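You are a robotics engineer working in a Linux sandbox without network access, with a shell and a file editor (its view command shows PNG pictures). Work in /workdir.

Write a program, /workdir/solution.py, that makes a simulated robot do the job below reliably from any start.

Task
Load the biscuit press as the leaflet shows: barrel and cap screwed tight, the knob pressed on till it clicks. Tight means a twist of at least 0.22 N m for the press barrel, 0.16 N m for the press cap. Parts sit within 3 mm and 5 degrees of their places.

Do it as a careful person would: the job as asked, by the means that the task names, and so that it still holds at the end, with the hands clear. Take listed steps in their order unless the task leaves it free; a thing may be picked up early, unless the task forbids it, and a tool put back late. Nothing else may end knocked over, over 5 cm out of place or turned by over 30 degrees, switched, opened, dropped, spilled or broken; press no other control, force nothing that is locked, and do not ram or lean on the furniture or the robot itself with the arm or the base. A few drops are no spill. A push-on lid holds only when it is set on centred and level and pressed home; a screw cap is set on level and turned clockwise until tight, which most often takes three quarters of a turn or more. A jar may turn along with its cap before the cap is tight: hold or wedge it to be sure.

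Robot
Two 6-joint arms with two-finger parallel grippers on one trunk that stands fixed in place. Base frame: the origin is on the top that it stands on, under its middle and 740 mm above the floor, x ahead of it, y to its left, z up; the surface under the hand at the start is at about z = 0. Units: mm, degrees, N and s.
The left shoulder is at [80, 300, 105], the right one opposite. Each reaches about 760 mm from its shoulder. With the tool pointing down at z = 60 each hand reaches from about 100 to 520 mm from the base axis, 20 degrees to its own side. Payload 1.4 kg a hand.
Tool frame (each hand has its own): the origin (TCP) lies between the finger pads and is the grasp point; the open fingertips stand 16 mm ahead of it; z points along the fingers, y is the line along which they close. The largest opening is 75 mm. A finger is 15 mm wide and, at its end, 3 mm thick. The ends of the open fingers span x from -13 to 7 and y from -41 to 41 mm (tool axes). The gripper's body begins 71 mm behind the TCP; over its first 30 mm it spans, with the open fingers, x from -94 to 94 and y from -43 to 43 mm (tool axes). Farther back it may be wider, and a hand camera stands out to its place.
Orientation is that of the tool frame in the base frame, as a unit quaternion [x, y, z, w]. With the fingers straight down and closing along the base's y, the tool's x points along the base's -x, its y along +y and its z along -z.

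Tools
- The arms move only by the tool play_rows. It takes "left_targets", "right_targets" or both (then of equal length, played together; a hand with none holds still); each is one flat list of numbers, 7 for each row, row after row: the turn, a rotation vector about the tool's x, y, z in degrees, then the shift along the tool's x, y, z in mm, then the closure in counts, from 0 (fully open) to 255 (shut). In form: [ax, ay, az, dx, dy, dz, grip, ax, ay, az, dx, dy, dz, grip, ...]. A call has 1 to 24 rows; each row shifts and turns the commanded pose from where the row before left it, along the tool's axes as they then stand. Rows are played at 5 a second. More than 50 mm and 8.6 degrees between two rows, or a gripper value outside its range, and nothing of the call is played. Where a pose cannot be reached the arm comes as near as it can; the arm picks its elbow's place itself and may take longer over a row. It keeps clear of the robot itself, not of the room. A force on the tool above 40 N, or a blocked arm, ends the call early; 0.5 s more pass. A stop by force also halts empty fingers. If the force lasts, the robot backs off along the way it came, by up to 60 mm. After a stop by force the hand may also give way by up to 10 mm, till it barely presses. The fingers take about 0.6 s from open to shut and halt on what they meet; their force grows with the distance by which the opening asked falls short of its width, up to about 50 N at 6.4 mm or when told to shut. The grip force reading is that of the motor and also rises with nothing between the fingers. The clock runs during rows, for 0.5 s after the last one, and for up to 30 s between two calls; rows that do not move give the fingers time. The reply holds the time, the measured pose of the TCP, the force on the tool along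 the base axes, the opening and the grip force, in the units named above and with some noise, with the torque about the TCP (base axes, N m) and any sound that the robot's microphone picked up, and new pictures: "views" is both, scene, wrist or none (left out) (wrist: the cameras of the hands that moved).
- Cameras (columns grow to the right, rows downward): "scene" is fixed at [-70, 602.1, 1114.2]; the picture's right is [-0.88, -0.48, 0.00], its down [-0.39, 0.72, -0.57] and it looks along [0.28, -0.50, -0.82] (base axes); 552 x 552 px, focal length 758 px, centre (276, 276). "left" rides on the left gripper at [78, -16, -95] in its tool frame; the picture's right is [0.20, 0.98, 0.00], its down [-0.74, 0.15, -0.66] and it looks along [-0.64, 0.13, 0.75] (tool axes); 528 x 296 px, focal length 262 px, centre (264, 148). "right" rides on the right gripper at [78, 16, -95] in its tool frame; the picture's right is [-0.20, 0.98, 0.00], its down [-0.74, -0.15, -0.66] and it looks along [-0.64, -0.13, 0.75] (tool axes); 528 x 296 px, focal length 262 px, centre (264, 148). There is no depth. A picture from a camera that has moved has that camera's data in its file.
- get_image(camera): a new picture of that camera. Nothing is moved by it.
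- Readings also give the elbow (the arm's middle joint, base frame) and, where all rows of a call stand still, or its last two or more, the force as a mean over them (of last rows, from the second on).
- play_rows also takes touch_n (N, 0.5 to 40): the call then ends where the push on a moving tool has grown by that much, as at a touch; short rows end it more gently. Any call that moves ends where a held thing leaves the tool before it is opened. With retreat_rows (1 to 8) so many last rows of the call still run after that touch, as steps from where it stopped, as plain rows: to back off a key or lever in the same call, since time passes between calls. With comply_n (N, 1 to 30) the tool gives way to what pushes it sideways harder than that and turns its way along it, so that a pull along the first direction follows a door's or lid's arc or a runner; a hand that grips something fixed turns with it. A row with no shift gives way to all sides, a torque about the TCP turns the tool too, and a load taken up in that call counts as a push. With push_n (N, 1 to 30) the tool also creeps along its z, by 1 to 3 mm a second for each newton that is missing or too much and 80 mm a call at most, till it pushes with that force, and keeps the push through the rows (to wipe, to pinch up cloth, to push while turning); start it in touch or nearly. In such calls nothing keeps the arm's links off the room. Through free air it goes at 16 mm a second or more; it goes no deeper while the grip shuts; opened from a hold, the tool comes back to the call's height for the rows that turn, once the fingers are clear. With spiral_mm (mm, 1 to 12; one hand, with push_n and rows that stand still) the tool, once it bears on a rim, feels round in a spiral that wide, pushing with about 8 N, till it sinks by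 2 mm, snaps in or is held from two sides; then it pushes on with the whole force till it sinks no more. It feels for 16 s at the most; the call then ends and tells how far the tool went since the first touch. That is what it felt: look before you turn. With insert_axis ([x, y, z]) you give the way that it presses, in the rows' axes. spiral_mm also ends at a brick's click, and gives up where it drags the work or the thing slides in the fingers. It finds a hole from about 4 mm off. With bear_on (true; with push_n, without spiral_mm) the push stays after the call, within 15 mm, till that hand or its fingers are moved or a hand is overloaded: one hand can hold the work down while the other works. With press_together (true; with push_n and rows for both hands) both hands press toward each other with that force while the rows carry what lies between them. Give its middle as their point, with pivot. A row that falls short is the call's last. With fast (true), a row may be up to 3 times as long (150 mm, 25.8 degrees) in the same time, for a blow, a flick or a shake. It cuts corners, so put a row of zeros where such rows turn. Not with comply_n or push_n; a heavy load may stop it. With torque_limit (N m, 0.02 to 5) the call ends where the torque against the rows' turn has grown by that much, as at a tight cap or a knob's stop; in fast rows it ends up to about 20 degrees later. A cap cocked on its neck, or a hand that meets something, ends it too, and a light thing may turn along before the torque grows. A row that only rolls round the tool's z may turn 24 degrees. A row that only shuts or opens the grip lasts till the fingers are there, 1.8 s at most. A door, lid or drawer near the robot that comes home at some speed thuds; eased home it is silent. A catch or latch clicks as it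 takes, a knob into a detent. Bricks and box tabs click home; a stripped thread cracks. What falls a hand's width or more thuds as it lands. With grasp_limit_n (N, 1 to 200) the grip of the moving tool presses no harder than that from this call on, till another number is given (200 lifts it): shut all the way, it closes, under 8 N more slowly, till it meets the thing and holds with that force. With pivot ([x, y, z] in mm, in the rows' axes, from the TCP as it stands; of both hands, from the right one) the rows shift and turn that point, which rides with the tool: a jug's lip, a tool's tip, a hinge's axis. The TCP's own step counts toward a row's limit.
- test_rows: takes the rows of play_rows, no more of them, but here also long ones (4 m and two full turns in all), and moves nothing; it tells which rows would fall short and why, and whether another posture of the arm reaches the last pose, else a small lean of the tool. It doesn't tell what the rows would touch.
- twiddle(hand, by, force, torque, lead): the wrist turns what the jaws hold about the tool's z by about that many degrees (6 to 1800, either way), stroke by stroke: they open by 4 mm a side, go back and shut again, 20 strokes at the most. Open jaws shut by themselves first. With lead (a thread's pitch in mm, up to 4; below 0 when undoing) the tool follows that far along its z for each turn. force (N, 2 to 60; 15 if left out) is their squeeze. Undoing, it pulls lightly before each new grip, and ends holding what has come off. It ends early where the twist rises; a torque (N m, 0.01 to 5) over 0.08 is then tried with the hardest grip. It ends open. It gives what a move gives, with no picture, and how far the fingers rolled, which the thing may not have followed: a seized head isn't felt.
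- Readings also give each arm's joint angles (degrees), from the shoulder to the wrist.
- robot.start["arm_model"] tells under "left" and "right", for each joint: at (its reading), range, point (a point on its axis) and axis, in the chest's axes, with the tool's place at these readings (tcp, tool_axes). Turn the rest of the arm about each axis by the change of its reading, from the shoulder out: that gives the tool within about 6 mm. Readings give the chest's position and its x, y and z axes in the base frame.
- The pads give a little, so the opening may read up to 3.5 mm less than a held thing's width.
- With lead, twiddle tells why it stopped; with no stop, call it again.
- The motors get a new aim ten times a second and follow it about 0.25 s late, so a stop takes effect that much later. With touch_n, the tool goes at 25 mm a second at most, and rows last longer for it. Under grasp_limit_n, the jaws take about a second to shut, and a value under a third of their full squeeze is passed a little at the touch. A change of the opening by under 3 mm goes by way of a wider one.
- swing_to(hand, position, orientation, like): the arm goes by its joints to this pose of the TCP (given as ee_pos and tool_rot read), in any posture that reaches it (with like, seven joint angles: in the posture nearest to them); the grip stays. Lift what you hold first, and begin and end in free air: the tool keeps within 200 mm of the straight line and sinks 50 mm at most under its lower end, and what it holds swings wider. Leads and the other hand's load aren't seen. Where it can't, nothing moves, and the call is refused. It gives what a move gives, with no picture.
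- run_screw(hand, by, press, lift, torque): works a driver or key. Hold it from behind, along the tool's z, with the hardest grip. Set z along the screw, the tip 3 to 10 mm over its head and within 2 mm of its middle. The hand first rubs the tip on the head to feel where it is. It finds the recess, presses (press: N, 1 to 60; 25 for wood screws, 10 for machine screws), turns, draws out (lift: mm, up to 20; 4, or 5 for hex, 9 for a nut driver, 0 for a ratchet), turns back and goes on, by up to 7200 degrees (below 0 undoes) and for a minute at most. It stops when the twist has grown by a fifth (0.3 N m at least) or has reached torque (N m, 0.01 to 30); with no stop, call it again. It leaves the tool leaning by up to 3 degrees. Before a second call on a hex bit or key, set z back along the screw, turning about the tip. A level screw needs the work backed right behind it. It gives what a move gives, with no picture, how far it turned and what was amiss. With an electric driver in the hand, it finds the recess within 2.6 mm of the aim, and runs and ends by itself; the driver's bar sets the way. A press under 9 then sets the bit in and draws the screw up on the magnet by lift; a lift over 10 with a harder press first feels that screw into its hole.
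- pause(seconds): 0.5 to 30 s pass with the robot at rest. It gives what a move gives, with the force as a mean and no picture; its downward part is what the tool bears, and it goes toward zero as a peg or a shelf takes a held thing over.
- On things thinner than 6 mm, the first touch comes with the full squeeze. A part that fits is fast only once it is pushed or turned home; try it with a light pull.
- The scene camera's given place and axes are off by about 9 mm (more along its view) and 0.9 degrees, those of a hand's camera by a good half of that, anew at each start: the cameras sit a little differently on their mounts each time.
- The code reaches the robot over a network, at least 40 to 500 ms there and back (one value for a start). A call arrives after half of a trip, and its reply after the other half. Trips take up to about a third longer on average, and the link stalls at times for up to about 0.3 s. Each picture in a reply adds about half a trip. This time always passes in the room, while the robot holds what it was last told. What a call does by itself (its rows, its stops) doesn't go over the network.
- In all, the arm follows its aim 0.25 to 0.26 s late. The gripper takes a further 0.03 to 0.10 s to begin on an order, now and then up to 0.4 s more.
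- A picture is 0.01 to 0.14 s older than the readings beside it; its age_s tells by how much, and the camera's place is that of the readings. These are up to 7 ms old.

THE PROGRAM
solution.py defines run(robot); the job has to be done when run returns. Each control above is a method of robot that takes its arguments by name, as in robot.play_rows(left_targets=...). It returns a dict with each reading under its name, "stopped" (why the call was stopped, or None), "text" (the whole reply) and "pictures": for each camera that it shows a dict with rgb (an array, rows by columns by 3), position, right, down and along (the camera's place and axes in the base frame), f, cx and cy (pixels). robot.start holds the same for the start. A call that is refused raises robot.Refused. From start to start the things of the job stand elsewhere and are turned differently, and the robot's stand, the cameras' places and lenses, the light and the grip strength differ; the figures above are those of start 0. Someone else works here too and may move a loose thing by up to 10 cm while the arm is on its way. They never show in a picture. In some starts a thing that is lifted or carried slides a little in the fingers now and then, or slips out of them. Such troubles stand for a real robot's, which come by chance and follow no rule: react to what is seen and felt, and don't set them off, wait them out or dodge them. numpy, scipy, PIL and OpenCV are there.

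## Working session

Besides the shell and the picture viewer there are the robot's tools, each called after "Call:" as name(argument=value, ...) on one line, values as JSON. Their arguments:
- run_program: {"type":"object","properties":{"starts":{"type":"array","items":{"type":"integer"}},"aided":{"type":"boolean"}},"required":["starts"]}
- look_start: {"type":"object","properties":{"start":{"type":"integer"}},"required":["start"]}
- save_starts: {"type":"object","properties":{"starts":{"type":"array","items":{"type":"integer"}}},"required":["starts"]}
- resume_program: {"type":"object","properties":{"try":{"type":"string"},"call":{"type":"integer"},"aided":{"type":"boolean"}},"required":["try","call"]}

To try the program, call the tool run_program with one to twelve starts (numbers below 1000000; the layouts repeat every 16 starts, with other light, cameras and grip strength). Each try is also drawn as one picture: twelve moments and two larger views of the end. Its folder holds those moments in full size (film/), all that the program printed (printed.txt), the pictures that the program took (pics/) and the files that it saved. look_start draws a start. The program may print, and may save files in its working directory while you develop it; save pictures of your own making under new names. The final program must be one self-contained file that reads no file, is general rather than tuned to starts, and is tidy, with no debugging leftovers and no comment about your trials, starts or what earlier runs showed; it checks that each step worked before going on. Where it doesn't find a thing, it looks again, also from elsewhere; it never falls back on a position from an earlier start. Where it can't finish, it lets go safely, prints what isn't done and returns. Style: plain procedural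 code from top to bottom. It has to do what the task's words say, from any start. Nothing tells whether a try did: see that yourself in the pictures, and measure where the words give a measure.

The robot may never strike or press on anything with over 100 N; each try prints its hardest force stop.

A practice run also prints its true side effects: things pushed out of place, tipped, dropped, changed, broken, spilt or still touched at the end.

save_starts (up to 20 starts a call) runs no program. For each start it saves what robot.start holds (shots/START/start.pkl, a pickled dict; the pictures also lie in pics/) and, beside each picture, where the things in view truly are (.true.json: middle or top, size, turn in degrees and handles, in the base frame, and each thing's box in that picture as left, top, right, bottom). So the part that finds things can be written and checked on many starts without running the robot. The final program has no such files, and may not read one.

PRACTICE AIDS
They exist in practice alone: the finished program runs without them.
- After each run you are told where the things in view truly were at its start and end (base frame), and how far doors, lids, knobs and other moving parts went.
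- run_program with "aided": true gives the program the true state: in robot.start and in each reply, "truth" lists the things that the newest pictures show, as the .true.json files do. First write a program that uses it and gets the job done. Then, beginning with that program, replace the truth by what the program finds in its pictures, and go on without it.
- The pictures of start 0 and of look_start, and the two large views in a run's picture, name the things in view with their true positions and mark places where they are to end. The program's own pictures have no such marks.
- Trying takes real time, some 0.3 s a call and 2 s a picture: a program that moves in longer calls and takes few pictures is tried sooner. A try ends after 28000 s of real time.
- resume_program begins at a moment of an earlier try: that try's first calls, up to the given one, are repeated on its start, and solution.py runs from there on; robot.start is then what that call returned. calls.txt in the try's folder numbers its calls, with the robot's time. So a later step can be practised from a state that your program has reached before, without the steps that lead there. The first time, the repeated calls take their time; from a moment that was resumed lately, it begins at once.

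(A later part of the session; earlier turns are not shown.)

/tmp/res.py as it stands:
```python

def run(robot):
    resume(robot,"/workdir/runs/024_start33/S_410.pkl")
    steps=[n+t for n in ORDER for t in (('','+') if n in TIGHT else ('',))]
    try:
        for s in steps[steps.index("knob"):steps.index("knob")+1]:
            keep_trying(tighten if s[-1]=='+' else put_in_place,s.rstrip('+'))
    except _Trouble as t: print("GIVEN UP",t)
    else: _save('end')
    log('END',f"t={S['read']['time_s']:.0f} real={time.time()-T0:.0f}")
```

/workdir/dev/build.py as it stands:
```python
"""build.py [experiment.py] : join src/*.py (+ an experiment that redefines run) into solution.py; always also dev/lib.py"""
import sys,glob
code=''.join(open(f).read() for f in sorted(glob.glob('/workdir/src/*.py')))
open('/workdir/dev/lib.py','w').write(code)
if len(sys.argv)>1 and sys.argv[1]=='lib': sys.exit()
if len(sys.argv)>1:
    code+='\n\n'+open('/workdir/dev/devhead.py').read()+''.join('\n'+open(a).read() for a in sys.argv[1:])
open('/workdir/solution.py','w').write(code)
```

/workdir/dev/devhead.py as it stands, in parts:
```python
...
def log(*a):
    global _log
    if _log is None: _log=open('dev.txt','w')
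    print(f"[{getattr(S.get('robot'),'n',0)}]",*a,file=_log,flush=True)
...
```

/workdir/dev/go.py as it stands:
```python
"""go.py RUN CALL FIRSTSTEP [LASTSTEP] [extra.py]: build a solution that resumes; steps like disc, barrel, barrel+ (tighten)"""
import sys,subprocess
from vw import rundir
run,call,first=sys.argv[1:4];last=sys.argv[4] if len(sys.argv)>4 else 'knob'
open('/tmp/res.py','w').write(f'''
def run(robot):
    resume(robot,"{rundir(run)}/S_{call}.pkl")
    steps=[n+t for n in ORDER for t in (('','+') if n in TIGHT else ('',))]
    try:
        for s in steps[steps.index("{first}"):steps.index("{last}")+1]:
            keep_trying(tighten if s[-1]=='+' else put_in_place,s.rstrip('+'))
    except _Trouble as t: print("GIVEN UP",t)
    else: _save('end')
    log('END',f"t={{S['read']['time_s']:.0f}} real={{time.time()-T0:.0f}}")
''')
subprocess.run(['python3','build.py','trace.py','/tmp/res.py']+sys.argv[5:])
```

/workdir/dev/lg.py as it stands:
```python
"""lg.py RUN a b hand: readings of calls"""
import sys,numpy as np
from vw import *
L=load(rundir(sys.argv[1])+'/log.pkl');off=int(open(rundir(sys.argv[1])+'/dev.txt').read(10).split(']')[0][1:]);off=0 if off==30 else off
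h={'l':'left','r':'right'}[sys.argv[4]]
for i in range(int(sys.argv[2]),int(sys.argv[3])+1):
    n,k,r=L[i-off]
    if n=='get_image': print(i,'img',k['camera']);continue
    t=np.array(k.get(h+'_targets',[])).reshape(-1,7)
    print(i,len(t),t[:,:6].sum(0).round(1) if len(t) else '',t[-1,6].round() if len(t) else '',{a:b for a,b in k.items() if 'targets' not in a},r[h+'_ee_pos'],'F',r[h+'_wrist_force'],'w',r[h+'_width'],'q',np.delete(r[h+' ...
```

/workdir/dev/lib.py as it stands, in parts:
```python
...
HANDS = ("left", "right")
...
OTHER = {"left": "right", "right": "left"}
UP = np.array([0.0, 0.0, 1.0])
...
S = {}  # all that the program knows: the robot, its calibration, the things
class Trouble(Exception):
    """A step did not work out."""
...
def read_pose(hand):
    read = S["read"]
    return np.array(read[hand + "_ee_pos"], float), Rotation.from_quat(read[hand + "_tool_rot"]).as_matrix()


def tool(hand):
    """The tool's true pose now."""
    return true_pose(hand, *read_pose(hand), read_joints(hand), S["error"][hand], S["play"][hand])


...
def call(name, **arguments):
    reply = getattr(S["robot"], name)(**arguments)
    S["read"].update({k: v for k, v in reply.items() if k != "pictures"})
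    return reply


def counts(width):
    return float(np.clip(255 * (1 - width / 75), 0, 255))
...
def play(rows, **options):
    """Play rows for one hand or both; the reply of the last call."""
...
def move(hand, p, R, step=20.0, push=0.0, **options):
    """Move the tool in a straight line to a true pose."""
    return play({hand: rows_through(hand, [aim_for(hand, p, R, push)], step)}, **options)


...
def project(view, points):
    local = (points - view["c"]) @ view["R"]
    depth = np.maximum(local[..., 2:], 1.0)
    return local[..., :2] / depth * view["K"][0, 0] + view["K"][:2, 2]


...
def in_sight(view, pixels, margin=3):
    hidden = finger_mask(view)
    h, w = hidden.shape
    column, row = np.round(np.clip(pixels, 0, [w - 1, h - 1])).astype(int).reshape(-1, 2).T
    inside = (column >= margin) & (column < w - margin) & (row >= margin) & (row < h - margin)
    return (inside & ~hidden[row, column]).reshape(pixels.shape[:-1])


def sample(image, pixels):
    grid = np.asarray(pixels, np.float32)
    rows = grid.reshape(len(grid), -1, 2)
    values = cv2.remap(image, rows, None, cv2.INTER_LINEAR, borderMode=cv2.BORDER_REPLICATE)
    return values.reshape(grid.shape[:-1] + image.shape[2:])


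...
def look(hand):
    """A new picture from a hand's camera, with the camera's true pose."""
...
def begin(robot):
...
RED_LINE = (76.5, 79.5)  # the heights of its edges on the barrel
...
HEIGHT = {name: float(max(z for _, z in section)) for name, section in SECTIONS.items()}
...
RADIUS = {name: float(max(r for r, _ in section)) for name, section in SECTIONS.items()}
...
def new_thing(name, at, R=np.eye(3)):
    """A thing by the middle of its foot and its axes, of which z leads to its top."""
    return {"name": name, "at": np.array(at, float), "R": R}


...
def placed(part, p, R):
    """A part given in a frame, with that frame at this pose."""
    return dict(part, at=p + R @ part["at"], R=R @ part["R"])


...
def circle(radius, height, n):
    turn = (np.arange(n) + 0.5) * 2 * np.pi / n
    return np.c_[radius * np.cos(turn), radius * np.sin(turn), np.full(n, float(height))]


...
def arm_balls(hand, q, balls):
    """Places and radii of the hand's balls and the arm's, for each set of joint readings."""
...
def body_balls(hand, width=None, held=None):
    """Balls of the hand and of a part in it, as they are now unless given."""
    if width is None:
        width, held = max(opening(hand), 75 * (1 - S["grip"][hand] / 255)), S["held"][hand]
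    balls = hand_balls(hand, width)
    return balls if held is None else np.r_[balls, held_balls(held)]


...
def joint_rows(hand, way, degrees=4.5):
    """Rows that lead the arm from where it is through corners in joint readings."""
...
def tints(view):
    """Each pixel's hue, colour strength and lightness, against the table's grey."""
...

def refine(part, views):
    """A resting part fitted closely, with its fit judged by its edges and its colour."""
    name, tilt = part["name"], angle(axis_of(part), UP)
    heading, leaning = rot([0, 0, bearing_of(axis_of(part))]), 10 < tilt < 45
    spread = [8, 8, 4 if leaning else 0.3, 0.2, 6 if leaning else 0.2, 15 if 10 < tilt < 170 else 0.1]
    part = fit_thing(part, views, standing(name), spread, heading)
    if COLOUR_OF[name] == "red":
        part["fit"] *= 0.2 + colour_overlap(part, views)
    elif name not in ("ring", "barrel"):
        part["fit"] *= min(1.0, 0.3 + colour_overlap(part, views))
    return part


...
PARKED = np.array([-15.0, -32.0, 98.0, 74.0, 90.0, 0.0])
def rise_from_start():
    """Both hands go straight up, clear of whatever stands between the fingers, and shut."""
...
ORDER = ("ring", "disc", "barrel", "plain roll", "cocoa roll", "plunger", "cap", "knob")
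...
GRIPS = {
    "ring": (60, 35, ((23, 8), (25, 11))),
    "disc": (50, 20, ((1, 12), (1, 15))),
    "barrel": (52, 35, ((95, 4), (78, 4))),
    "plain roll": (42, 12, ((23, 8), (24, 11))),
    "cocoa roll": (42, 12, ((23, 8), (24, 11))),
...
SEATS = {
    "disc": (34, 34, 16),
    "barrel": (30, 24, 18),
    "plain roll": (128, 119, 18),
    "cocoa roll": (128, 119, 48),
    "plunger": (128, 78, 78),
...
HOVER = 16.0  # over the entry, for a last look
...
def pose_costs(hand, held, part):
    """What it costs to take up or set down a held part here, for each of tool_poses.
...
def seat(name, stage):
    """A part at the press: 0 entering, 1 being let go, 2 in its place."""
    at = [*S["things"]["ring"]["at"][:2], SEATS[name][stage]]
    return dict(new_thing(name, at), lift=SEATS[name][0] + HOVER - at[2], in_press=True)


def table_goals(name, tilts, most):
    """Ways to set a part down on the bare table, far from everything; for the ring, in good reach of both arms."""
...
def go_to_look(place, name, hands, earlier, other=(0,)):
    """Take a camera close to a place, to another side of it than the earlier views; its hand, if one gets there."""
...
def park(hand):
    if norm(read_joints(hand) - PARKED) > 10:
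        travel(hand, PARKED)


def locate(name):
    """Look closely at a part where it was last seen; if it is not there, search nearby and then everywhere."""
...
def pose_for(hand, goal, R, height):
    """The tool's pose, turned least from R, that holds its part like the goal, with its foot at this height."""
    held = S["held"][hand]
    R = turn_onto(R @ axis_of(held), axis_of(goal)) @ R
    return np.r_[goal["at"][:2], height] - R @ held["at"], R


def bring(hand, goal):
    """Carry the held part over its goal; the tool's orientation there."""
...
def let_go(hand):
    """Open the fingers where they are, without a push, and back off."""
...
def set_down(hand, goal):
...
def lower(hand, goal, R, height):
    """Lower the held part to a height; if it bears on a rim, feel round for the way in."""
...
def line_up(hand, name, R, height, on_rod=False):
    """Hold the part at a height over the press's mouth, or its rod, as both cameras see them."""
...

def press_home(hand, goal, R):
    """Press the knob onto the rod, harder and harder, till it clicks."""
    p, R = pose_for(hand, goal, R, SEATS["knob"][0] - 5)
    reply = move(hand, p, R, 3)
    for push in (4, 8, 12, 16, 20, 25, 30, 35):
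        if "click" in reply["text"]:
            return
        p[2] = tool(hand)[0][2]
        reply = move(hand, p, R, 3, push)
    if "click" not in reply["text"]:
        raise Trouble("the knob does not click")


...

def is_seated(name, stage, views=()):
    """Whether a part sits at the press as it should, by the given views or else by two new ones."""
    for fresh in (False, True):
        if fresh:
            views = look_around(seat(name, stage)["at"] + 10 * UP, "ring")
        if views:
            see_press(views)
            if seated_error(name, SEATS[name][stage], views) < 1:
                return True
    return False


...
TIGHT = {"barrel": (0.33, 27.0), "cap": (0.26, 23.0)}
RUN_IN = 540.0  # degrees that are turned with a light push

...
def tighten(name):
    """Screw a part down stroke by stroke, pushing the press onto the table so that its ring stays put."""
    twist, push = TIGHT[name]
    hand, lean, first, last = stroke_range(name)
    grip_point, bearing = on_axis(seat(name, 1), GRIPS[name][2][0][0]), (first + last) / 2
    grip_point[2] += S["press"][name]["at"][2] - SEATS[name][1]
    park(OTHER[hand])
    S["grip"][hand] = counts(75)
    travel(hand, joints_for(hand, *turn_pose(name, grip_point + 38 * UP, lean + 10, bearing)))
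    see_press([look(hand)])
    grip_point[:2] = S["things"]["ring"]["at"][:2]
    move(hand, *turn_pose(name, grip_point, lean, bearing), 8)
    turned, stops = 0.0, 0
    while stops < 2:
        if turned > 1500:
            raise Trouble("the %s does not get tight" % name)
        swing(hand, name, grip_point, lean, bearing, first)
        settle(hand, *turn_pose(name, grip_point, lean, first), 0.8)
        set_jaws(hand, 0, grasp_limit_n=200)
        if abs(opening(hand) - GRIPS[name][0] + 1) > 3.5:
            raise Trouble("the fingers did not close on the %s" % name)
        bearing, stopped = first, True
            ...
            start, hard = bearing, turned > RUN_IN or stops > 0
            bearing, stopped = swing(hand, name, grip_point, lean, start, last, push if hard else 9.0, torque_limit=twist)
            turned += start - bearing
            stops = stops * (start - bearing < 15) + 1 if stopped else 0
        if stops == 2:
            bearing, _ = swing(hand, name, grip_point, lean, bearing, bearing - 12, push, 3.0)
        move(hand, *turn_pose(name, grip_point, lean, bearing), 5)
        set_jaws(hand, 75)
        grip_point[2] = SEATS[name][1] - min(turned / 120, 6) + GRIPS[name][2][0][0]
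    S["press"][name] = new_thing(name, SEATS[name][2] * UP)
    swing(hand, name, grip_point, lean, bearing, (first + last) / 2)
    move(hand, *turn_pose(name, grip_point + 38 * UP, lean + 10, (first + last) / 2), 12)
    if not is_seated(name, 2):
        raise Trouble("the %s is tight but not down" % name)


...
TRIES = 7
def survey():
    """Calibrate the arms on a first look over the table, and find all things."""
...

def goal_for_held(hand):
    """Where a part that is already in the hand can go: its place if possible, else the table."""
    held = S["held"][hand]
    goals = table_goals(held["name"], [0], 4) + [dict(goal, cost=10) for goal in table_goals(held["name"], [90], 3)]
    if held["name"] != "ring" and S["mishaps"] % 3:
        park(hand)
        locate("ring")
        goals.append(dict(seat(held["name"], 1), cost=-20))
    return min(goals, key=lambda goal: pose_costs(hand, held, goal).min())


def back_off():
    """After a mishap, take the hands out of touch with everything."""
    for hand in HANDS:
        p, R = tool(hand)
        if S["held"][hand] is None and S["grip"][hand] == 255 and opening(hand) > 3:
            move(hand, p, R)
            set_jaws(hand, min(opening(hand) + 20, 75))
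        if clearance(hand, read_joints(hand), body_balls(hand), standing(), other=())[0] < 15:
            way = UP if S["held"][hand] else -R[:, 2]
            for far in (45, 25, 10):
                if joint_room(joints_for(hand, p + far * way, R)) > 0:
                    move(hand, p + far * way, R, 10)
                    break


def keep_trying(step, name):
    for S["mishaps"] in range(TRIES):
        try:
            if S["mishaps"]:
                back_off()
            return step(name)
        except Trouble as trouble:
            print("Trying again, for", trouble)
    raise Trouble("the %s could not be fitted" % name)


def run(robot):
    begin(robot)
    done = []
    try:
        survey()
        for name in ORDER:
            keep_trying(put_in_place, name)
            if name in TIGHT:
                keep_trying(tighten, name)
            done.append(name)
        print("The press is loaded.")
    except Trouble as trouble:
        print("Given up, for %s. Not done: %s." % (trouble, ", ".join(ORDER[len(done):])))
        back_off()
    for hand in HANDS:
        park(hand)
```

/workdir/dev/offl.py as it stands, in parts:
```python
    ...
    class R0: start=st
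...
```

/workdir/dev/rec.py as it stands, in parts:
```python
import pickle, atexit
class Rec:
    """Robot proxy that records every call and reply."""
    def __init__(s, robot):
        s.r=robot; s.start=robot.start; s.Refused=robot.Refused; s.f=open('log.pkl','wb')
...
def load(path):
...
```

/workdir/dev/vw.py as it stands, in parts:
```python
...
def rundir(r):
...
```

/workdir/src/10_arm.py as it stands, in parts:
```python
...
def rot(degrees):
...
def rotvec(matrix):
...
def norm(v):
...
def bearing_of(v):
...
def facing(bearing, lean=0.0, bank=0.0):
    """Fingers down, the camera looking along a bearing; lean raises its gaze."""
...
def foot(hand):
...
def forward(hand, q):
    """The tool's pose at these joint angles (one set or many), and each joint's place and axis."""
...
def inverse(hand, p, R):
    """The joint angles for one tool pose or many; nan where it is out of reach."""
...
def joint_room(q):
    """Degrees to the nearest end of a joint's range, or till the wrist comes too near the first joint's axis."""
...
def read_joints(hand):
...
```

```bash
cd /workdir/dev; cat ../runs/025_start33/dev.txt | cut -c1-260 | head -40
```

```text
[415]    again ['0r', '1r'] ring fit 0.51 d [-1.   0.2 -0.8]
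[415]    seated ['0r', '1r'] cap 0.40 cap [151.3 -78.7 115. ] tilt 1.1@65 fit 0.54 ring [151.7 -78.1  -0.1]
[415] True
[415] ===== put knob t=680 real=114
[420]   best_fits ['2r', '3r'] knob [ 395.9 -125.7    0. ] tilt 0.0@149 fit 0.63 | next [(90, np.float64(0.35)), (60, np.float64(0.34))]
[420]   move left cost 2.0 lean 30 world 30 to press
[425]    again ['4l'] knob fit 0.50 d [-0.4  0.6  0.2]
[427]    again ['5l'] knob fit 0.48 d [-0.3  0.3  0. ]
[433]    again ['6l'] knob fit 0.45 d [-0.  -0.2 -0.2]
[436]    in hand ['7l'] held [ 7.   0.1 28.1] lean 29.2 y0.1 fit 0.38
[441]    in hand ['9l', '10r'] held [ 6.6  0.3 28.7] lean 29.7 y0.2 fit 0.30
[441]    again ['9l', '10r'] ring fit 0.46 d [-0.7  0.4 -0.4]
[451]    in hand ['11l', '12r'] held [ 7.   0.3 27.6] lean 29.3 y0.3 fit 0.33
[451]    again ['11l', '12r'] ring fit 0.48 d [-0.1  0.3 -0.2]
[452]    lined up F [-1.   2.4 -3.3] Tz -0.03 w 37.0 foot [  1.3  -0.4 187.2] goal [  0.7  -0.2 183.3]
[455]    robot: heard: snap
[461] TROUBLE the knob does not click < press_home insert put_in_place put_in_place keep_trying fit 0.48
[462] ===== put knob t=752 real=180
[468]   best_fits ['13r', '14r'] ring [150.2 -95.7  30. ] tilt 180.0@35 fit 0.03 | next [(0, 0.02)]
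[468]   best_fits ['13r', '14r'] ring [375.2 100.9  17.9] tilt 0.0@-134 fit 0.25 | next [(0, 0.24), (0, 0.23)]
[472]   best_fits ['15r', '16r'] ring [369.  115.7  48.1] tilt 180.0@-17 fit 0.06 | next [(0, 0.02)]
[476]   best_fits ['17r', '18r'] ring [283.3 165.5  48. ] tilt 180.0@65 fit 0.07 | next [(0, 0.0)]
[481]   best_fits ['19r', '20r'] ring [288.3  38.8  17.9] tilt 0.1@167 fit 0.02 | next [(180, 0.02)]
[506]   best_fits ['29r', '30r'] ring [115.7 219.6  -0.2] tilt 0.1@137 fit 0.04 | next [(180, 0.02)]
[511]   best_fits ['31r', '32r'] ring [314.4 434.1   0.1] tilt 0.0@-170 fit 0.10 | next [(180, 0.03)]
[516]   best_fits ['33r', '34r'] ring [252.7 431.9  -0. ] tilt 0.0@-66 fit 0.04 | next [(180, 0.03)]
[536]   best_fits ['13r', '14r', '15r', '16r'] ring [ 488.3 -127.1   -0.3] tilt 0.1@143 fit 0.13 | next [(0, 0.12), (0, 0.11)]
[536] TROUBLE the ring is nowhere to be seen < locate goal_for_held put_in_place put_in_place keep_trying fit 0.12
[536] TROUBLE the knob could not be fitted < keep_trying fit 0.12
[536] END t=946 real=595
```

```bash
cd /workdir/dev; python3 lg.py 025_start33 451 463 l 2>&1 | cut -c1-200; head -c 300 ../runs/025_start33/dev.txt
```

```text
451 1 [-0.   0.  -0.3 -0.5  0.4 -0.3] 255.0 {} [149.8, -82.6, 226.4] F [-0.2, 0.1, -0.5] w 37.0 q [78  9 75 63 93 -2] 
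452 1 [-0.   0.4  0.1  0.9  0.   0.9] 255.0 {} [149.9, -82.2, 226.5] F [0.5, -0.1, 0.0] w 37.0 q [78  9 75 63 93 -2] 
453 1 [ 0.   0.3  0.1  0.8 -0.1  1.1] 255.0 {} [150.1, -81.5, 225.6] F [-0.2, -0.4, 0.3] w 37.0 q [78  9 75 63 93 -2] 
454 1 [-0.1 -0.1  0.  -0.1 -0.3  0.8] 255.0 {} [149.9, -81.8, 225.3] F [0.4, 1.2, -1.2] w 37.0 q [78  9 74 64 94 -2] 
455 img left
456 img right
457 1 [-0.2  0.5 -0.  -0.2  0.7  1.2] 255.0 {} [151.3, -83.0, 224.1] F [-1.0, 2.4, -3.3] w 37.0 q [78 10 74 64 93 -2] 
458 4 [ 0.  -0.  -0.   4.8 -0.7  7.6] 255.0 {} [150.9, -84.0, 212.7] F [0.3, -1.1, 1.2] w 37.0 q [78 10 77 62 94 -2] 
459 7 [ 0.3  4.1  0.2 16.7 -1.8 10.3] 255.0 {} [149.0, -84.2, 205.5] F [0.5, -1.5, 2.3] w 37.0 q [79 10 78 61 94 -1] 
460 8 [ 0.3  4.1  0.2 18.8 -2.1 14.6] 255.0 {} [149.9, -84.8, 203.7] F [1.1, -1.1, 8.2] w 37.0 q [78  9 80 59 93 -1] 
461 7 [ 0.3  4.1  0.2 15.9 -1.7  9.9] 255.0 {} [149.2, -82.9, 202.2] F [-0.9, 1.0, 11.3] w 37.0 q [78  9 81 59 93 -1] 
462 6 [ 0.3  4.1  0.1 15.3 -1.5  9.3] 255.0 {} [147.6, -82.4, 201.5] F [0.0, 0.0, 15.7] w 37.0 q [79  9 81 59 93 -1] 
463 6 [ 0.3  4.1  0.1 14.4 -1.4  8.3] 255.0 {} [146.0, -81.6, 198.9] F [0.2, 0.0, 19.9] w 37.0 q [79  8 81 59 93 -1] 
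[415]    again ['0r', '1r'] ring fit 0.51 d [-1.   0.2 -0.8]
[415]    seated ['0r', '1r'] cap 0.40 cap [151.3 -78.7 115. ] tilt 1.1@65 fit 0.54 ring [151.7 -78.1  -0.1]
[415] True
[415] ===== put knob t=680 real=114
[420]   best_fits ['2r', '3r'] knob [ 395.9 -125.7    0. ] tilt 0.0@149 fit 0.63 | n
```

```bash
cd /workdir/dev; python3 - <<'EOF'
p='/workdir/src/20_move.py';s=open(p).read()
s=s.replace('''    reply = getattr(S["robot"], name)(**arguments)
''','''    try:
        reply = getattr(S["robot"], name)(**arguments)
    except S["robot"].Refused as refusal:
        S["aim"] = {hand: read_pose(hand) for hand in HANDS}
        raise Trouble("a call was refused (%s)" % refusal) from refusal
''')
open(p,'w').write(s)

p='/workdir/src/55_find.py';s=open(p).read()
s=s.replace('''def refine(part, views):''','''def redness_at(barrel, height, views):
    """How much redder the views are round the barrel at a height than just over and under it."""
    contrasts = [0.0]
    for view in views:
        hue, strength, _ = tints(view)
        rims = [barrel["at"] + circle(RADIUS["barrel"], height + step, 36) @ barrel["R"].T for step in (0, -6, 6)]
        pixels = project(view, np.array(rims))
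        on, under, over = sample(strength * np.cos(np.radians(hue)), pixels)
        contrasts += list((on - np.maximum(under, over))[in_sight(view, pixels).all(0)])
    return np.mean(np.maximum(contrasts, 0))


def refine(part, views):''')
s=s.replace('''    elif name not in ("ring", "barrel"):
''','''    elif name == "barrel":
        line = np.mean(RED_LINE)
        part["fit"] *= 1.0 if redness_at(part, line, views) >= redness_at(part, HEIGHT[name] - line, views) else 0.6
    elif name != "ring":
''')
open(p,'w').write(s)

p='/workdir/src/75_handle.py';s=open(p).read()
a=s.index('def press_home');b=s.index('def is_seated')
s=s[:a]+'''def foot_height(hand):
    return placed(S["held"][hand], *tool(hand))["at"][2]


def press_home(hand, goal, R):
    """Press the knob onto the rod, harder and harder, till it clicks or is down."""
    for push in (4, 8, 12, 16, 20, 25):
        reply = move(hand, *pose_for(hand, goal, R, foot_height(hand)), 3, push)
        if "snap" in reply["text"] or "click" in reply["text"]:
            return
    if foot_height(hand) > goal["at"][2] + 2:
        raise Trouble("the knob does not click")


def go_in(hand, name, R):
    """Lead the held part from over the press to where it is let go."""
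    entry, release, _ = SEATS[name]
    goal, R = line_up(hand, name, R, entry + 4, name in ("cap", "knob"))
    lower(hand, goal, R, max(entry - 9, release))
    if name == "cap":
        lower(hand, goal, R, SEATS["plunger"][0] + 10)
        goal, R = line_up(hand, name, R, SEATS["plunger"][0] + 5)
    if name == "knob":
        press_home(hand, goal, R)
    elif release < entry - 9:
        lower(hand, goal, R, release)


def insert(hand, name):
    """Put the held part into or onto the press, while the other hand's camera watches."""
    entry, release, final = SEATS[name]
    S["held"][hand]["tries"] = S["held"][hand].get("tries", 0) + 1
    R = bring(hand, seat(name, 1))
    go_to_look(np.r_[seat(name, 0)["at"][:2], min(entry, 160)], "ring", [OTHER[hand]], [look(hand)],
               np.linspace(20, release - entry - HOVER, 3).tolist())
    try:
        go_in(hand, name, R)
    except Trouble:
        if S["held"][hand]:
            p, R = tool(hand)
            move(hand, p + (entry + HOVER - foot_height(hand)) * UP, R, 8)
        raise
    del S["things"][name]
    S["press"][name] = new_thing(name, (release if name in TIGHT else final) * UP)
    let_go(hand)


'''+s[b:]
open(p,'w').write(s)

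p='/workdir/src/80_screw.py';s=open(p).read()
s=s.replace('''    grip_point[2] += S["press"][name]["at"][2] - SEATS[name][1]
''','''    turned, stops = (SEATS[name][1] - S["press"][name]["at"][2]) / PITCH * 360, 0
    grip_point[2] -= turned / 360 * PITCH
''')
s=s.replace('''    turned, stops = 0.0, 0
''','')
s=s.replace('''        grip_point[2] = SEATS[name][1] - min(turned / 120, 6) + GRIPS[name][2][0][0]
    S["press"][name] = new_thing(name, SEATS[name][2] * UP)
''','''        height = SEATS[name][2] if stops == 2 else max(SEATS[name][1] - turned / 360 * PITCH, SEATS[name][2])
        S["press"][name], grip_point[2] = new_thing(name, height * UP), height + GRIPS[name][2][0][0]
''')
s=s.replace('RUN_IN = 540.0','PITCH = 3.0\nRUN_IN = 540.0')
open(p,'w').write(s)

p='/workdir/src/90_run.py';s=open(p).read()
a=s.index('def goal_for_held');b=s.index('def back_off')
s=s[:a]+'''def table_goal(hand):
    """The best way to set the held part down on the table."""
    held = S["held"][hand]
    goals = table_goals(held["name"], [0], 4) + [dict(goal, cost=10) for goal in table_goals(held["name"], [90], 3)]
    return min(goals, key=lambda goal: pose_costs(hand, held, goal).min())


def goal_for_held(hand):
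    """Where a part goes that is still in the hand after a mishap: to its place if it can, else to the table."""
    held = S["held"][hand]
    if held["name"] != "ring" and held.get("tries", 0) < 3:
        park(hand)
        locate("ring")
        if pose_costs(hand, held, seat(held["name"], 1)).min() < np.inf:
            return seat(held["name"], 1)
    return table_goal(hand)


'''+s[b:]
a=s.index('def keep_trying')
s=s[:a]+'''def keep_trying(step, name):
    for attempt in range(TRIES):
        try:
            if attempt:
                back_off()
            return step(name)
        except Trouble as trouble:
            print("Trying again, for", trouble)
    raise Trouble("the %s could not be fitted" % name)


def clear_hand(hand):
    """Set down what the hand holds and take it out of the way."""
    for _ in range(3):
        try:
            back_off()
            if S["held"][hand]:
                set_down(hand, table_goal(hand))
            return park(hand)
        except Trouble as trouble:
            print("The %s hand is not clear yet, for %s" % (hand, trouble))


def run(robot):
    begin(robot)
    done = []
    try:
        survey()
        for name in ORDER:
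            keep_trying(put_in_place, name)
            if name in TIGHT:
                keep_trying(tighten, name)
            done.append(name)
        print("The press is loaded.")
    except Trouble as trouble:
        print("Given up, for %s. Not done: %s." % (trouble, ", ".join(ORDER[len(done):])))
    for hand in HANDS:
        clear_hand(hand)
'''
open(p,'w').write(s)
s=open('lg.py').read()
s=s.replace("off=int(open(rundir(sys.argv[1])+'/dev.txt').read(10).split(']')[0][1:]);off=0 if off==30 else off","off=sum(1 for _ in open(rundir(sys.argv[1])+'/calls.txt'))-len(L)+1")
open('lg.py','w').write(s)
s=open('trace.py').read()
s=s.replace("TRIES=2","TRIES=3")
open('trace.py','w').write(s)
EOF
python3 build.py trace.py; python3 -m pyflakes lib.py 2>/dev/null | head
```

```text
(no output)
```

Call:
run_program(starts=[50,51,52,53])

```text
start 50: the program ran to its end; ended at 822 s after 441 calls; force stops 0; side effects: none; picture: runs/026_start50/film.png
truly, at the start (base frame, mm): press foot ring middle [136.0, 69.0, 15.0], turned 2.0 degrees; star disc middle [182.0, 219.0, 31.0], turned -96.0 degrees; plain dough roll middle [245.0, 320.0, 21.0], turned 174.0 degrees; cocoa dough roll middle [114.0, 192.0, 15.0], turned 104.0 degrees; press plunger middle [374.0, 62.0, 53.0], turned -176.0 degrees; press barrel middle [196.0, -146.0, 73.0], turned -161.0 degrees; press cap middle [90.0, -103.0, 12.0], turned 160.0 degrees; plunger knob middle [350.0, -84.0, 13.0], turned -47.0 degrees; press parts board middle [265.0, -176.0, 9.0], turned -87.0 degrees; dough board middle [250.0, 212.0, 15.0], turned -96.0 degrees; biscuit press leaflet middle [519.0, 30.0, 133.0], turned -92.0 degrees; pipette rack middle [215.0, 530.0, 15.0],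 turned -90.0 degrees; grape juice pipette middle [192.0, 531.0, 37.0], turned -90.0 degrees; apple juice pipette middle [148.0, 529.0, 37.0], turned -90.0 degrees; four cup tin middle [215.0, 675.0, 14.0], turned -90.0 degrees; cake feeding leaflet middle [464.0, 725.0, 133.0], turned -90.0 degrees
truly, at the end (base frame, mm): press foot ring middle [227.0, 62.0, 15.0], turned -27.0 degrees; plain dough roll middle [228.0, 60.0, 33.0], turned -117.0 degrees; cocoa dough roll middle [227.0, 64.0, 63.0], turned -81.0 degrees; press plunger middle [226.0, 62.0, 130.0], turned 143.0 degrees; press barrel middle [227.0, 62.0, 73.0], turned 167.0 degrees; press cap middle [227.0, 62.0, 128.0], turned -101.0 degrees; plunger knob middle [226.0, 62.0, 182.0], turned -31.0 degrees; dough board middle [250.0, 212.0, 15.0], turned -96.0 degrees; grape juice pipette middle [236.0, 529.0, 37.0], turned -90.0 degrees; apple juice pipette middle [280.0, 530.0, 37.0], turned -90.0 degrees; grape juice pipette middle [192.0, 531.0, 37.0], turned -90.0 degrees; apple juice pipette middle [148.0, 529.0, 37.0], turned -90.0 degrees; pipette rack middle [215.0, 530.0, 15.0], turned -90.0 degrees; press parts board middle [265.0, -176.0, 9.0], turned -87.0 degrees; four cup tin middle [215.0, 675.0, 14.0], turned -90.0 degrees; biscuit press leaflet middle [519.0, 30.0, 133.0], turned -92.0 degrees
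The press is loaded.

start 51: the program ran to its end; ended at 528 s after 260 calls; force stops 0; side effects: none; picture: runs/026_start51/film.png
truly, at the start (base frame, mm): press foot ring middle [243.0, 10.0, 15.0], turned 44.0 degrees; star disc middle [201.0, 213.0, 31.0], turned -98.0 degrees; plain dough roll middle [140.0, 60.0, 15.0], turned -176.0 degrees; cocoa dough roll middle [100.0, 178.0, 15.0], turned -32.0 degrees; press plunger middle [233.0, -136.0, 71.0], turned 47.0 degrees; press barrel middle [354.0, -27.0, 55.0], turned -19.0 degrees; press cap middle [246.0, -251.0, 12.0], turned -43.0 degrees; plunger knob middle [220.0, 303.0, 13.0], turned 15.0 degrees; dough board middle [269.0, 203.0, 15.0], turned -98.0 degrees; press parts board middle [255.0, -140.0, 9.0], turned -90.0 degrees; biscuit press leaflet middle [519.0, -7.0, 133.0], turned -92.0 degrees; pipette rack middle [215.0, 530.0, 15.0], turned -90.0 degrees; apple juice pipette middle [148.0, 529.0, 37.0], turned -90.0 degrees; four cup tin middle [215.0, 675.0, 14.0], turned -90.0 degrees; cake feeding leaflet middle [464.0, 725.0, 133.0], turned -90.0 degrees
truly, at the end (base frame, mm): press foot ring middle [258.0, 82.0, 15.0], turned 50.0 degrees; star disc middle [258.0, 82.0, 17.0], turned -164.0 degrees; plain dough roll middle [259.0, 80.0, 33.0], turned -157.0 degrees; cocoa dough roll middle [100.0, 178.0, 15.0], turned -32.0 degrees; press plunger middle [233.0, -136.0, 71.0], turned 47.0 degrees; press barrel middle [258.0, 82.0, 73.0], turned -39.0 degrees; press cap middle [246.0, -251.0, 12.0], turned -43.0 degrees; plunger knob middle [220.0, 303.0, 13.0], turned 15.0 degrees; apple juice pipette middle [280.0, 530.0, 37.0], turned -90.0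 degrees; dough board middle [269.0, 203.0, 15.0], turned -98.0 degrees; pipette rack middle [215.0, 530.0, 15.0], turned -90.0 degrees; press parts board middle [255.0, -140.0, 9.0], turned -90.0 degrees; four cup tin middle [215.0, 675.0, 14.0], turned -90.0 degrees
Trying again, for the fingers met something on the way to the cocoa roll
Trying again, for the right arm was held up on its way
Trying again, for the right arm was held up on its way
Given up, for the cocoa roll could not be fitted. Not done: cocoa roll, plunger, cap, knob.

start 52: the program ran to its end; ended at 192 s after 90 calls; force stops 0; side effects: press disc is still touched; picture: runs/026_start52/film.png
truly, at the start (base frame, mm): press foot ring middle [364.0, -15.0, 15.0], turned -78.0 degrees; star disc middle [280.0, 138.0, 31.0], turned -79.0 degrees; plain dough roll middle [492.0, 101.0, 21.0], turned 78.0 degrees; cocoa dough roll middle [456.0, -92.0, 15.0], turned 109.0 degrees; press plunger middle [207.0, -151.0, 53.0], turned -128.0 degrees; press barrel middle [386.0, -295.0, 55.0], turned 106.0 degrees; press cap middle [312.0, -132.0, 30.0], turned 78.0 degrees; plunger knob middle [264.0, -49.0, 13.0], turned 42.0 degrees; press parts board middle [355.0, -190.0, 9.0], turned -90.0 degrees; dough board middle [347.0, 151.0, 15.0], turned -79.0 degrees; apple juice pipette middle [380.0, 480.0, 37.0], turned -90.0 degrees; pipette rack middle [315.0, 480.0, 15.0], turned -90.0 degrees; biscuit press leaflet middle [615.0, -4.0, 133.0], turned -89.0 degrees; cake feeding leaflet middle [564.0, 675.0, 133.0], turned -90.0 degrees
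truly, at the end (base frame, mm): press foot ring middle [182.0, 54.0, 15.0], turned -66.0 degrees; star disc middle [260.0, 347.0, 251.0], turned -32.0 degrees; cocoa dough roll middle [456.0, -92.0, 15.0], turned 109.0 degrees; press plunger middle [207.0, -151.0, 53.0], turned -128.0 degrees; press barrel middle [386.0, -295.0, 55.0], turned 106.0 degrees; press cap middle [312.0, -132.0, 30.0], turned 78.0 degrees; plunger knob middle [264.0, -49.0, 13.0], turned 42.0 degrees; pipette rack middle [315.0, 480.0, 15.0], turned -90.0 degrees; dough board middle [347.0, 151.0, 15.0], turned -79.0 degrees; press parts board middle [355.0, -190.0, 9.0], turned -90.0 degrees
Trying again, for the right arm was held up on its way
Trying again, for the right arm was held up on its way
Trying again, for the right arm was held up on its way
Given up, for the disc could not be fitted. Not done: disc, barrel, plain roll, cocoa roll, plunger, cap, knob.
The left hand is not clear yet, for the right arm was held up on its way
The left hand is not clear yet, for the right arm was held up on its way
The left hand is not clear yet, for the right arm was held up on its way
The right hand is not clear yet, for the right arm was held up on its way
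The right hand is not clear yet, for the right arm was held up on its way
The right hand is not clear yet, for the right arm was held up on its way

start 53: the program ran to its end; ended at 717 s after 354 calls; force stops 0; side effects: none; picture: runs/026_start53/film.png
truly, at the start (base frame, mm): press foot ring middle [261.0, 52.0, 15.0], turned 179.0 degrees; star disc middle [234.0, 237.0, 31.0], turned -80.0 degrees; plain dough roll middle [336.0, 293.0, 33.0], turned 112.0 degrees; cocoa dough roll middle [265.0, 132.0, 21.0], turned -173.0 degrees; press plunger middle [414.0, -20.0, 53.0], turned -45.0 degrees; press barrel middle [147.0, -84.0, 55.0], turned 99.0 degrees; press cap middle [245.0, -269.0, 25.0], turned -116.0 degrees; plunger knob middle [246.0, -155.0, 31.0], turned 162.0 degrees; dough board middle [301.0, 248.0, 15.0], turned -80.0 degrees; press parts board middle [310.0, -189.0, 9.0], turned -89.0 degrees; biscuit press leaflet middle [583.0, 36.0, 133.0], turned -90.0 degrees; cake feeding leaflet middle [514.0, 725.0, 133.0], turned -90.0 degrees
truly, at the end (base frame, mm): press foot ring middle [176.0, 49.0, 15.0], turned -175.0 degrees; plain dough roll middle [177.0, 50.0, 33.0], turned 59.0 degrees; cocoa dough roll middle [310.0, 90.0, 21.0], turned -45.0 degrees; press plunger middle [414.0, -20.0, 53.0], turned -45.0 degrees; press barrel middle [176.0, 49.0, 73.0], turned 64.0 degrees; press cap middle [245.0, -269.0, 25.0], turned -116.0 degrees; plunger knob middle [246.0, -155.0, 31.0], turned 162.0 degrees; dough board middle [301.0, 248.0, 15.0], turned -80.0 degrees; press parts board middle [310.0, -189.0, 9.0], turned -89.0 degrees
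Trying again, for the cocoa roll does not go in
Trying again, for the cocoa roll does not go in
Trying again, for the cocoa roll does not go in
Given up, for the cocoa roll could not be fitted. Not done: cocoa roll, plunger, cap, knob.
```

```bash
ls /workdir/runs | tail -4
```

```text
026_start50
026_start51
026_start52
026_start53
```

```bash
cd /workdir/dev
for s in 51 52 53; do echo "--- $s"; grep -n -B7 -A1 -m1 TROUBLE ../runs/026_start$s/dev.txt | cut -c1-250; grep -E 'TROUBLE|robot:' ../runs/026_start$s/dev.txt | grep -v 'torque grew' | tail -n +2 | head -6 | cut -c1-250; done
```

```text
--- 51
76-[221]    seated ['63l', '64r'] plain roll 0.12 plain roll [250.   83.8  18. ] tilt 0.5@-91 fit 0.25 ring [249.4  85.9   0.1]
77-[221] ===== put cocoa roll t=407 real=420
78-[227]   best_fits ['65l', '66l'] cocoa roll [ 89.3 179.   -0. ] tilt 0.1@16 fit 0.41 | next [(90, np.float64(0.12)), (90, np.float64(0.11))]
79-[227]   move right cost 3.9 lean 30 world 30 to press
80-[232]    again ['67r'] cocoa roll fit 0.44 d [-0.1 -0.   0. ]
81-[234]    again ['68r'] cocoa roll fit 0.39 d [ 0.1 -0.1  0. ]
82-[235]    robot: right hand out of reach, approached as far as the arm can: row 1 (row 1: the arm would meet the robot's body; short by 7.0 mm and 0.0 degrees)
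83:[235] TROUBLE the fingers met something on the way to the cocoa roll < take put_in_place keep_trying run fit 0.39
84-[236] ===== put cocoa roll t=445 real=444
[235]    robot: right hand out of reach, approached as far as the arm can: row 1 (row 1: the arm would meet the robot's body; short by 7.0 mm and 0.0 degrees)
[235] TROUBLE the fingers met something on the way to the cocoa roll < take put_in_place keep_trying run fit 0.39
[247] TROUBLE the right arm was held up on its way < travel take put_in_place keep_trying run fit 0.10
[258] TROUBLE the right arm was held up on its way < travel take put_in_place keep_trying run fit 0.11
[258] TROUBLE the cocoa roll could not be fitted < keep_trying run fit 0.11
--- 52
22-[67]   best_fits ['25l', '26l'] disc [266.9 146.9  29.8] tilt 0.0@-112 fit 0.60 | next [(0, np.float64(0.21))]
23-[67]   move left cost 0.7 lean -0 world 0 to press
24-[69]    again ['27l'] disc fit 0.49 d [-0.2  0.4  0. ]
25-[71]    again ['28l'] disc fit 0.49 d [-0. -0.  0.]
26-[74]    again ['29l'] disc fit 0.48 d [ 0.  -0.1  0.1]
27-[77]    in hand ['30l'] held [-0.6  0.2 11.7] lean -0.5 y-0.1 fit 0.42
28-[81]    robot: right hand out of reach, approached as far as the arm can: row 5 (row 5: the arm would meet the other arm; short by 18.0 mm and 8.0 degrees)
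29:[81] TROUBLE the right arm was held up on its way < travel go_to_look insert put_in_place keep_trying run fit 0.42
30-[81] ===== put disc t=169 real=203
[81] TROUBLE the right arm was held up on its way < travel go_to_look insert put_in_place keep_trying run fit 0.42
[83] TROUBLE the right arm was held up on its way < travel go_to_look look_around locate goal_for_held put_in_place keep_trying run fit 0.42
[84] TROUBLE the right arm was held up on its way < travel go_to_look look_around locate goal_for_held put_in_place keep_trying run fit 0.42
[84] TROUBLE the disc could not be fitted < keep_trying run fit 0.42
[85] TROUBLE the right arm was held up on its way < travel park bring set_down clear_hand run fit 0.42
[86] TROUBLE the right arm was held up on its way < travel park bring set_down clear_hand run fit 0.42
--- 53
80-[227]    again ['67l'] cocoa roll fit 0.41 d [ 0.2 -0.   0.1]
81-[230]    in hand ['68l'] held [22.7  0.3  8.2] lean 79.4 y0.1 fit 0.41
82-[235]    in hand ['70l!', '71r'] held [21.3  0.2  8.9] lean 78.6 y0.1 fit 0.44
83-[235]    again ['70l!', '71r'] ring fit 0.43 d [-0.4 -1.   0.7]
84-[246]    in hand ['72l!', '73r'] held [21.8  0.2  8.6] lean 79.0 y-0.1 fit 0.44
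85-[246]    again ['72l!', '73r'] ring fit 0.43 d [ 0.1 -0.1  0.3]
86-[255]    lined up F [-0.6  0.7 -1.6] Tz 0.02 w 41.0 foot [  2.6  -2.3 136.3] goal [  0.    0.  117.6]
87:[262] TROUBLE the cocoa roll does not go in < lower go_in insert put_in_place keep_trying run fit 0.43
88-[263] ===== put cocoa roll t=540 real=511
[262] TROUBLE the cocoa roll does not go in < lower go_in insert put_in_place keep_trying run fit 0.43
[302] TROUBLE the cocoa roll does not go in < lower go_in insert put_in_place keep_trying run fit 0.43
[343] TROUBLE the cocoa roll does not go in < lower go_in insert put_in_place keep_trying run fit 0.43
[344] TROUBLE the cocoa roll could not be fitted < keep_trying run fit 0.43
```

```bash
cd /workdir/dev; python3 lg.py 026_start52 78 86 r | cut -c1-200;  python3 lg.py 026_start52 81 81 l| cut -c1-200; python3 lg.py 026_start51 233 248 r | grep -v img | cut -c1-200; python3 - <<'EOF'
from offl import *
S.update(pickle.load(open('../runs/026_start52/S_81.pkl','rb')))
A,ra=arm_balls('right',read_joints('right')[None],body_balls('right'));B,rb=arm_balls('left',read_joints('left')[None],body_balls('left'))
D=cdist(A[0],B[0])-ra[:,None]-rb;i,j=np.unravel_index(D.argmin(),D.shape);print(D.min(),i-len(ra),j-len(rb),A[0,i],B[0,j])
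L=load('../runs/026_start51/log.pkl');print(L[247][2]['text'][:300],L[247][2]['stopped'])
EOF
python3 -c "
import cv2,glob
f=sorted(glob.glob('/workdir/runs/026_start52/film/*'));print(f)"
```

```text
78 0   {} [253.5, -351.8, 268.3] F [0.7, -0.4, 0.5] w 74.9 q [-15 -32  99  73  90   0] 
79 img left
80 24 [-53.8   6.3 -88.1  14.5 201.   84.3] 0.0 {} [176.3, -174.5, 179.6] F [1.2, -1.3, 1.1] w 74.9 q [ 38 -34 116  76  70 -46] 
81 7 [-17.3  -2.5 -28.7 -22.9  55.6  39.1] 0.0 {} [144.5, -156.8, 168.8] F [0.1, 0.8, 0.4] w 74.9 q [ 48 -34 119  76  67 -54] 
82 0   {} [144.7, -156.9, 168.7] F [0.0, 1.0, 0.2] w 74.9 q [ 48 -34 119  76  67 -54] 
83 14 [   2.    30.5   -1.3  -70.8 -135.5   73.3] 0.0 {} [269.9, -63.9, 111.1] F [-1.1, -0.7, -1.6] w 74.9 q [ 55  16  90  75  91 -51] 
84 6 [-0.  -0.   0.   2.5  4.7 -0.3] 0.0 {} [270.4, -62.7, 110.7] F [0.8, 0.0, -0.7] w 74.9 q [ 55  16  89  75  91 -50] 
85 19 [  37.9  -27.8  132.   279.9 -230.  -209.1] 0.0 {} [219.5, -392.8, 288.5] F [0.4, 0.7, 0.2] w 74.9 q [-28 -33  94  78  92   2] 
86 5 [-0.   0.   0.   2.5  1.1 -2.2] 0.0 {} [220.2, -392.4, 288.7] F [-0.8, 0.1, -0.1] w 74.9 q [-28 -33  94  78  92   2] 
81 0   {} [168.7, 39.1, 64.3] F [0.6, 0.3, -0.5] w 48.8 q [ 70   9 108  59  90 -22] 
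233 4 [ 0.  -0.   0.1  0.3  0.1 25.1] 37.0 {} [97.8, 167.9, 52.4] F [-0.5, -1.6, 0.6] w 63.8 q [85 27 91 32 87 -4] 
235 3 [ 0.  -0.1  0.2  0.1 -1.3 19.5] 37.0 {} [98.4, 168.1, 52.6] F [0.1, 0.3, 0.0] w 63.8 q [85 27 91 32 87 -4] 
236 7 [  0.1   0.1  -0.1   0.1  -0.3 -65. ] 37.0 {} [98.0, 134.9, 105.1] F [-1.1, 0.9, -0.1] w 63.8 q [84 18 91 41 87 -4] 
237 24 [  62.   -19.9   75.9   66.9 -514.7 -364.4] 37.0 {} [272.5, -345.8, 288.0] F [-0.6, 0.1, -0.4] w 63.8 q [-14 -27  92  75  87  -3] 
238 2 [  3.6  -0.1   3.3   9.5 -17.4  -9.1] 37.0 {} [255.6, -361.5, 287.2] F [0.1, -0.6, 1.1] w 63.8 q [-19 -30  93  76  87  -3] 
239 0   {} [255.5, -361.5, 287.0] F [0.0, -0.1, 0.6] w 63.8 q [-19 -30  93  76  87  -3] 
240 0   {} [255.5, -361.5, 287.0] F [0.6, -0.4, 0.4] w 63.8 q [-19 -30  93  76  87  -3] 
242 0   {} [255.5, -361.5, 286.9] F [0.7, 0.6, 0.3] w 63.8 q [-19 -30  93  76  87  -3] 
243 0   {} [255.5, -361.4, 286.8] F [0.0, 0.0, 0.3] w 63.8 q [-19 -30  93  76  87  -3] 
245 0   {} [255.4, -361.4, 286.7] F [-0.7, -0.2, -0.7] w 63.8 q [-19 -30  93  76  87  -3] 
246 24 [ -95.4  -18.2  -68.9 -124.6  466.5  352.8] 37.0 {} [197.6, 135.8, 196.6] F [1.1, -0.2, 0.6] w 63.8 q [ 63   5 100  22  58 -24] 
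247 7 [-10.9   8.3  -5.4  81.6  77.9  84.5] 37.0 {} [117.9, 134.2, 80.9] F [0.4, 1.2, 0.8] w 63.8 q [ 74  11 114  12  59 -29] 
248 24 [  94.3   17.5   66.   104.7 -474.8 -453.1] 37.0 {} [299.8, -329.1, 288.1] F [-0.7, -0.3, -1.8] w 63.8 q [-10 -25  93  70  83  -7] 
66.38564433001964 -78 -1 [184.55 -89.61 264.02] [170.74  14.31 301.65]
time_s: 482.5
left_ee_pos: [257.8, 350.5, 264.8]
left_tool_rot: [-0.12, 0.937, 0.037, 0.327]
left_wrist_force: [-0.6, -0.7, -0.5]
left_ft_torque: [-0.02, 0.02, 0.01]
left_width: 74.9
left_gripper_force: 0.1
left_joint angles: [-14.9, -30.7, 0.0, 98.4, 73.8, 89.3, 0.0]
left_elbow: [-51.1, 271.0, 332. None
['/workdir/runs/026_start52/film/00_0s.png', '/workdir/runs/026_start52/film/01_15s.png', '/workdir/runs/026_start52/film/02_28s.png', '/workdir/runs/026_start52/film/03_41s.png', '/workdir/runs/026_start52/film/04_84s.png', '/workdir/runs/026_start52/film/05_99s.png', '/workdir/runs/026_start52/film/06_104s.png', '/workdir/runs/026_start52/film/07_119s.png', '/workdir/runs/026_start52/film/08_136s.png', '/workdir/runs/026_start52/film/09_153s.png', '/workdir/runs/026_start52/film/10_173s.png', '/workdir/runs/026_start52/film/11_192s.png']
```

```bash
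cd /workdir/dev; cat > e6.py <<'EOF'
def rowsq(hand,Q,p0,R0):
    out=[]
    for p1,R1 in zip(*forward(hand,Q)[:2]):
        out+=[*rotvec(R0.T@R1),*(R0.T@(p1-p0)),0.0];p0,R0=p1,R1
    return [float(x) for x in out]
def run(robot):
    begin(robot);rise_from_start()
    S['grip']=dict.fromkeys(HANDS,0.0)
    play({h:joint_rows(h,[PARKED]) for h in HANDS})
    g=np.random.default_rng(1);out=[];t0=time.time()
    def rq(hand,box):
        while 1:
            p=g.uniform(*box);R=facing(bearing_of(p-foot(hand))+g.uniform(-100,100),g.uniform(-15,60),g.uniform(-25,25))
            q=inverse(hand,p,R)
            if joint_room(q)>6: return q
    for i in range(1500):
        if time.time()-t0>420: break
        a,b=HANDS[i%2],HANDS[1-i%2]
        if i%3==0:
            q=rq(a,([-20,-160,20],[170,160,260]));via=q*[0,1,1,1,1,1]+[q[0]-50,0,0,0,0,0]
            Q={a:np.r_[PARKED+(via-PARKED)*np.linspace(.25,1,4)[:,None],via+(q-via)*np.linspace(.05,1,20)[:,None]]}
        else:
            qb=rq(b,([140,-110,20],[320,110,230]));qa=rq(a,([120,-150,20],[350,150,300]));via=PARKED+(qa-PARKED)*0.25
            Q={b:np.r_[PARKED+(qb-PARKED)*np.linspace(.2,1,5)[:,None],[qb]*19],a:np.r_[[PARKED]*5,via+(qa-via)*np.linspace(0,1,19)[:,None]]}
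        try: r=robot.test_rows(**{h+'_targets':rowsq(h,q,*S['aim'][h]) for h,q in Q.items()})
        except robot.Refused as e: r={'text':'REFUSED '+str(e)}
        out.append((a,Q,r['text']))
        if i<9: log({k:v for k,v in r.items() if k!='text'} if i==0 else '',r['text'][:700])
    pickle.dump(out,open('tests.pkl','wb'));log(len(out))
EOF
python3 build.py e6.py; python3 - <<'EOF'
from offl import *
L=load('../runs/026_start50/log.pkl')
aim={h:(np.array(L[0][2][h+'_ee_pos']),Rotation.from_quat(L[0][2][h+'_tool_rot']).as_matrix()) for h in HANDS}
o=[]
for i,(n,k,r) in enumerate(L[1:],1):
    if n!='play_rows': continue
    for h in HANDS:
        if h+'_targets' in k:
            T=np.array(k[h+'_targets']).reshape(-1,7);p,R=aim[h]
            for row in T: p=p+R@row[3:6];R=R@rot(row[:3])
            m=np.array(r[h+'_ee_pos']),Rotation.from_quat(r[h+'_tool_rot']).as_matrix()
            aim[h]=m if r['stopped'] else (p,R)
            if r['stopped']: o.append(f'{i}{h[0]}STOP')
            elif len(T)>12: o.append(f"{i}{h[0]}:{norm(m[0]-p):.0f}/{norm(rotvec(R.T@m[1])):.1f}")
print(' '.join(o))
EOF
```

```text
3l:2/0.4 3r:1/0.7 12l:2/0.6 12r:2/0.5 13l:2/0.6 13r:2/0.8 16l:1/0.4 16r:1/0.5 19l:1/0.5 19r:1/0.5 20l:1/0.6 20r:1/0.5 29l:2/1.0 29r:1/0.6 31l:2/0.5 33l:1/0.7 34l:4/0.5 36l:2/0.6 58l:3/0.8 61l:2/0.6 63l:2/0.4 64l:3/0.3 66l:2/0.4 78r:3/0.9 94l:3/1.2 97r:2/0.2 100r:2/0.5 111l:2/0.4 126r:1/0.1 127l:2/0.4 131l:2/0.5 135l:19/4.4 140l:1/0.4 144l:20/4.5 149l:3/0.6 153l:20/4.1 158l:2/0.7 162l:65/15.3 163lSTOP 165lSTOP 175l:6/1.8 178l:11/2.3 180l:7/1.5 183l:10/2.2 194l:7/1.9 197r:2/0.2 214r:1/0.3 215l:8/2.2 217l:5/2.0 218l:4/1.9 220l:6/1.8 222l:6/2.0 223l:7/2.0 225l:5/1.6 238l:7/2.1 239l:6/1.9 241r:3/0.5 254r:2/0.4 255l:12/1.6 257l:8/1.8 273r:2/0.3 290l:10/2.2 291r:3/0.8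 294r:1/0.3 295r:3/0.6 297r:1/0.4 298l:8/1.7 311l:6/1.7 314r:2/0.4 340r:2/0.2 345l:6/1.9 352l:12/2.8 357l:8/2.0 361l:12/3.0 366l:8/2.2 372l:12/2.7 377l:8/2.0 381l:55/13.2 382lSTOP 384lSTOP 394l:4/0.8 397l:6/1.3 399r:4/0.1 401r:3/0.1 405l:4/0.7 419l:3/0.9 421r:1/0.4 440l:6/1.5 441r:3/0.2
```

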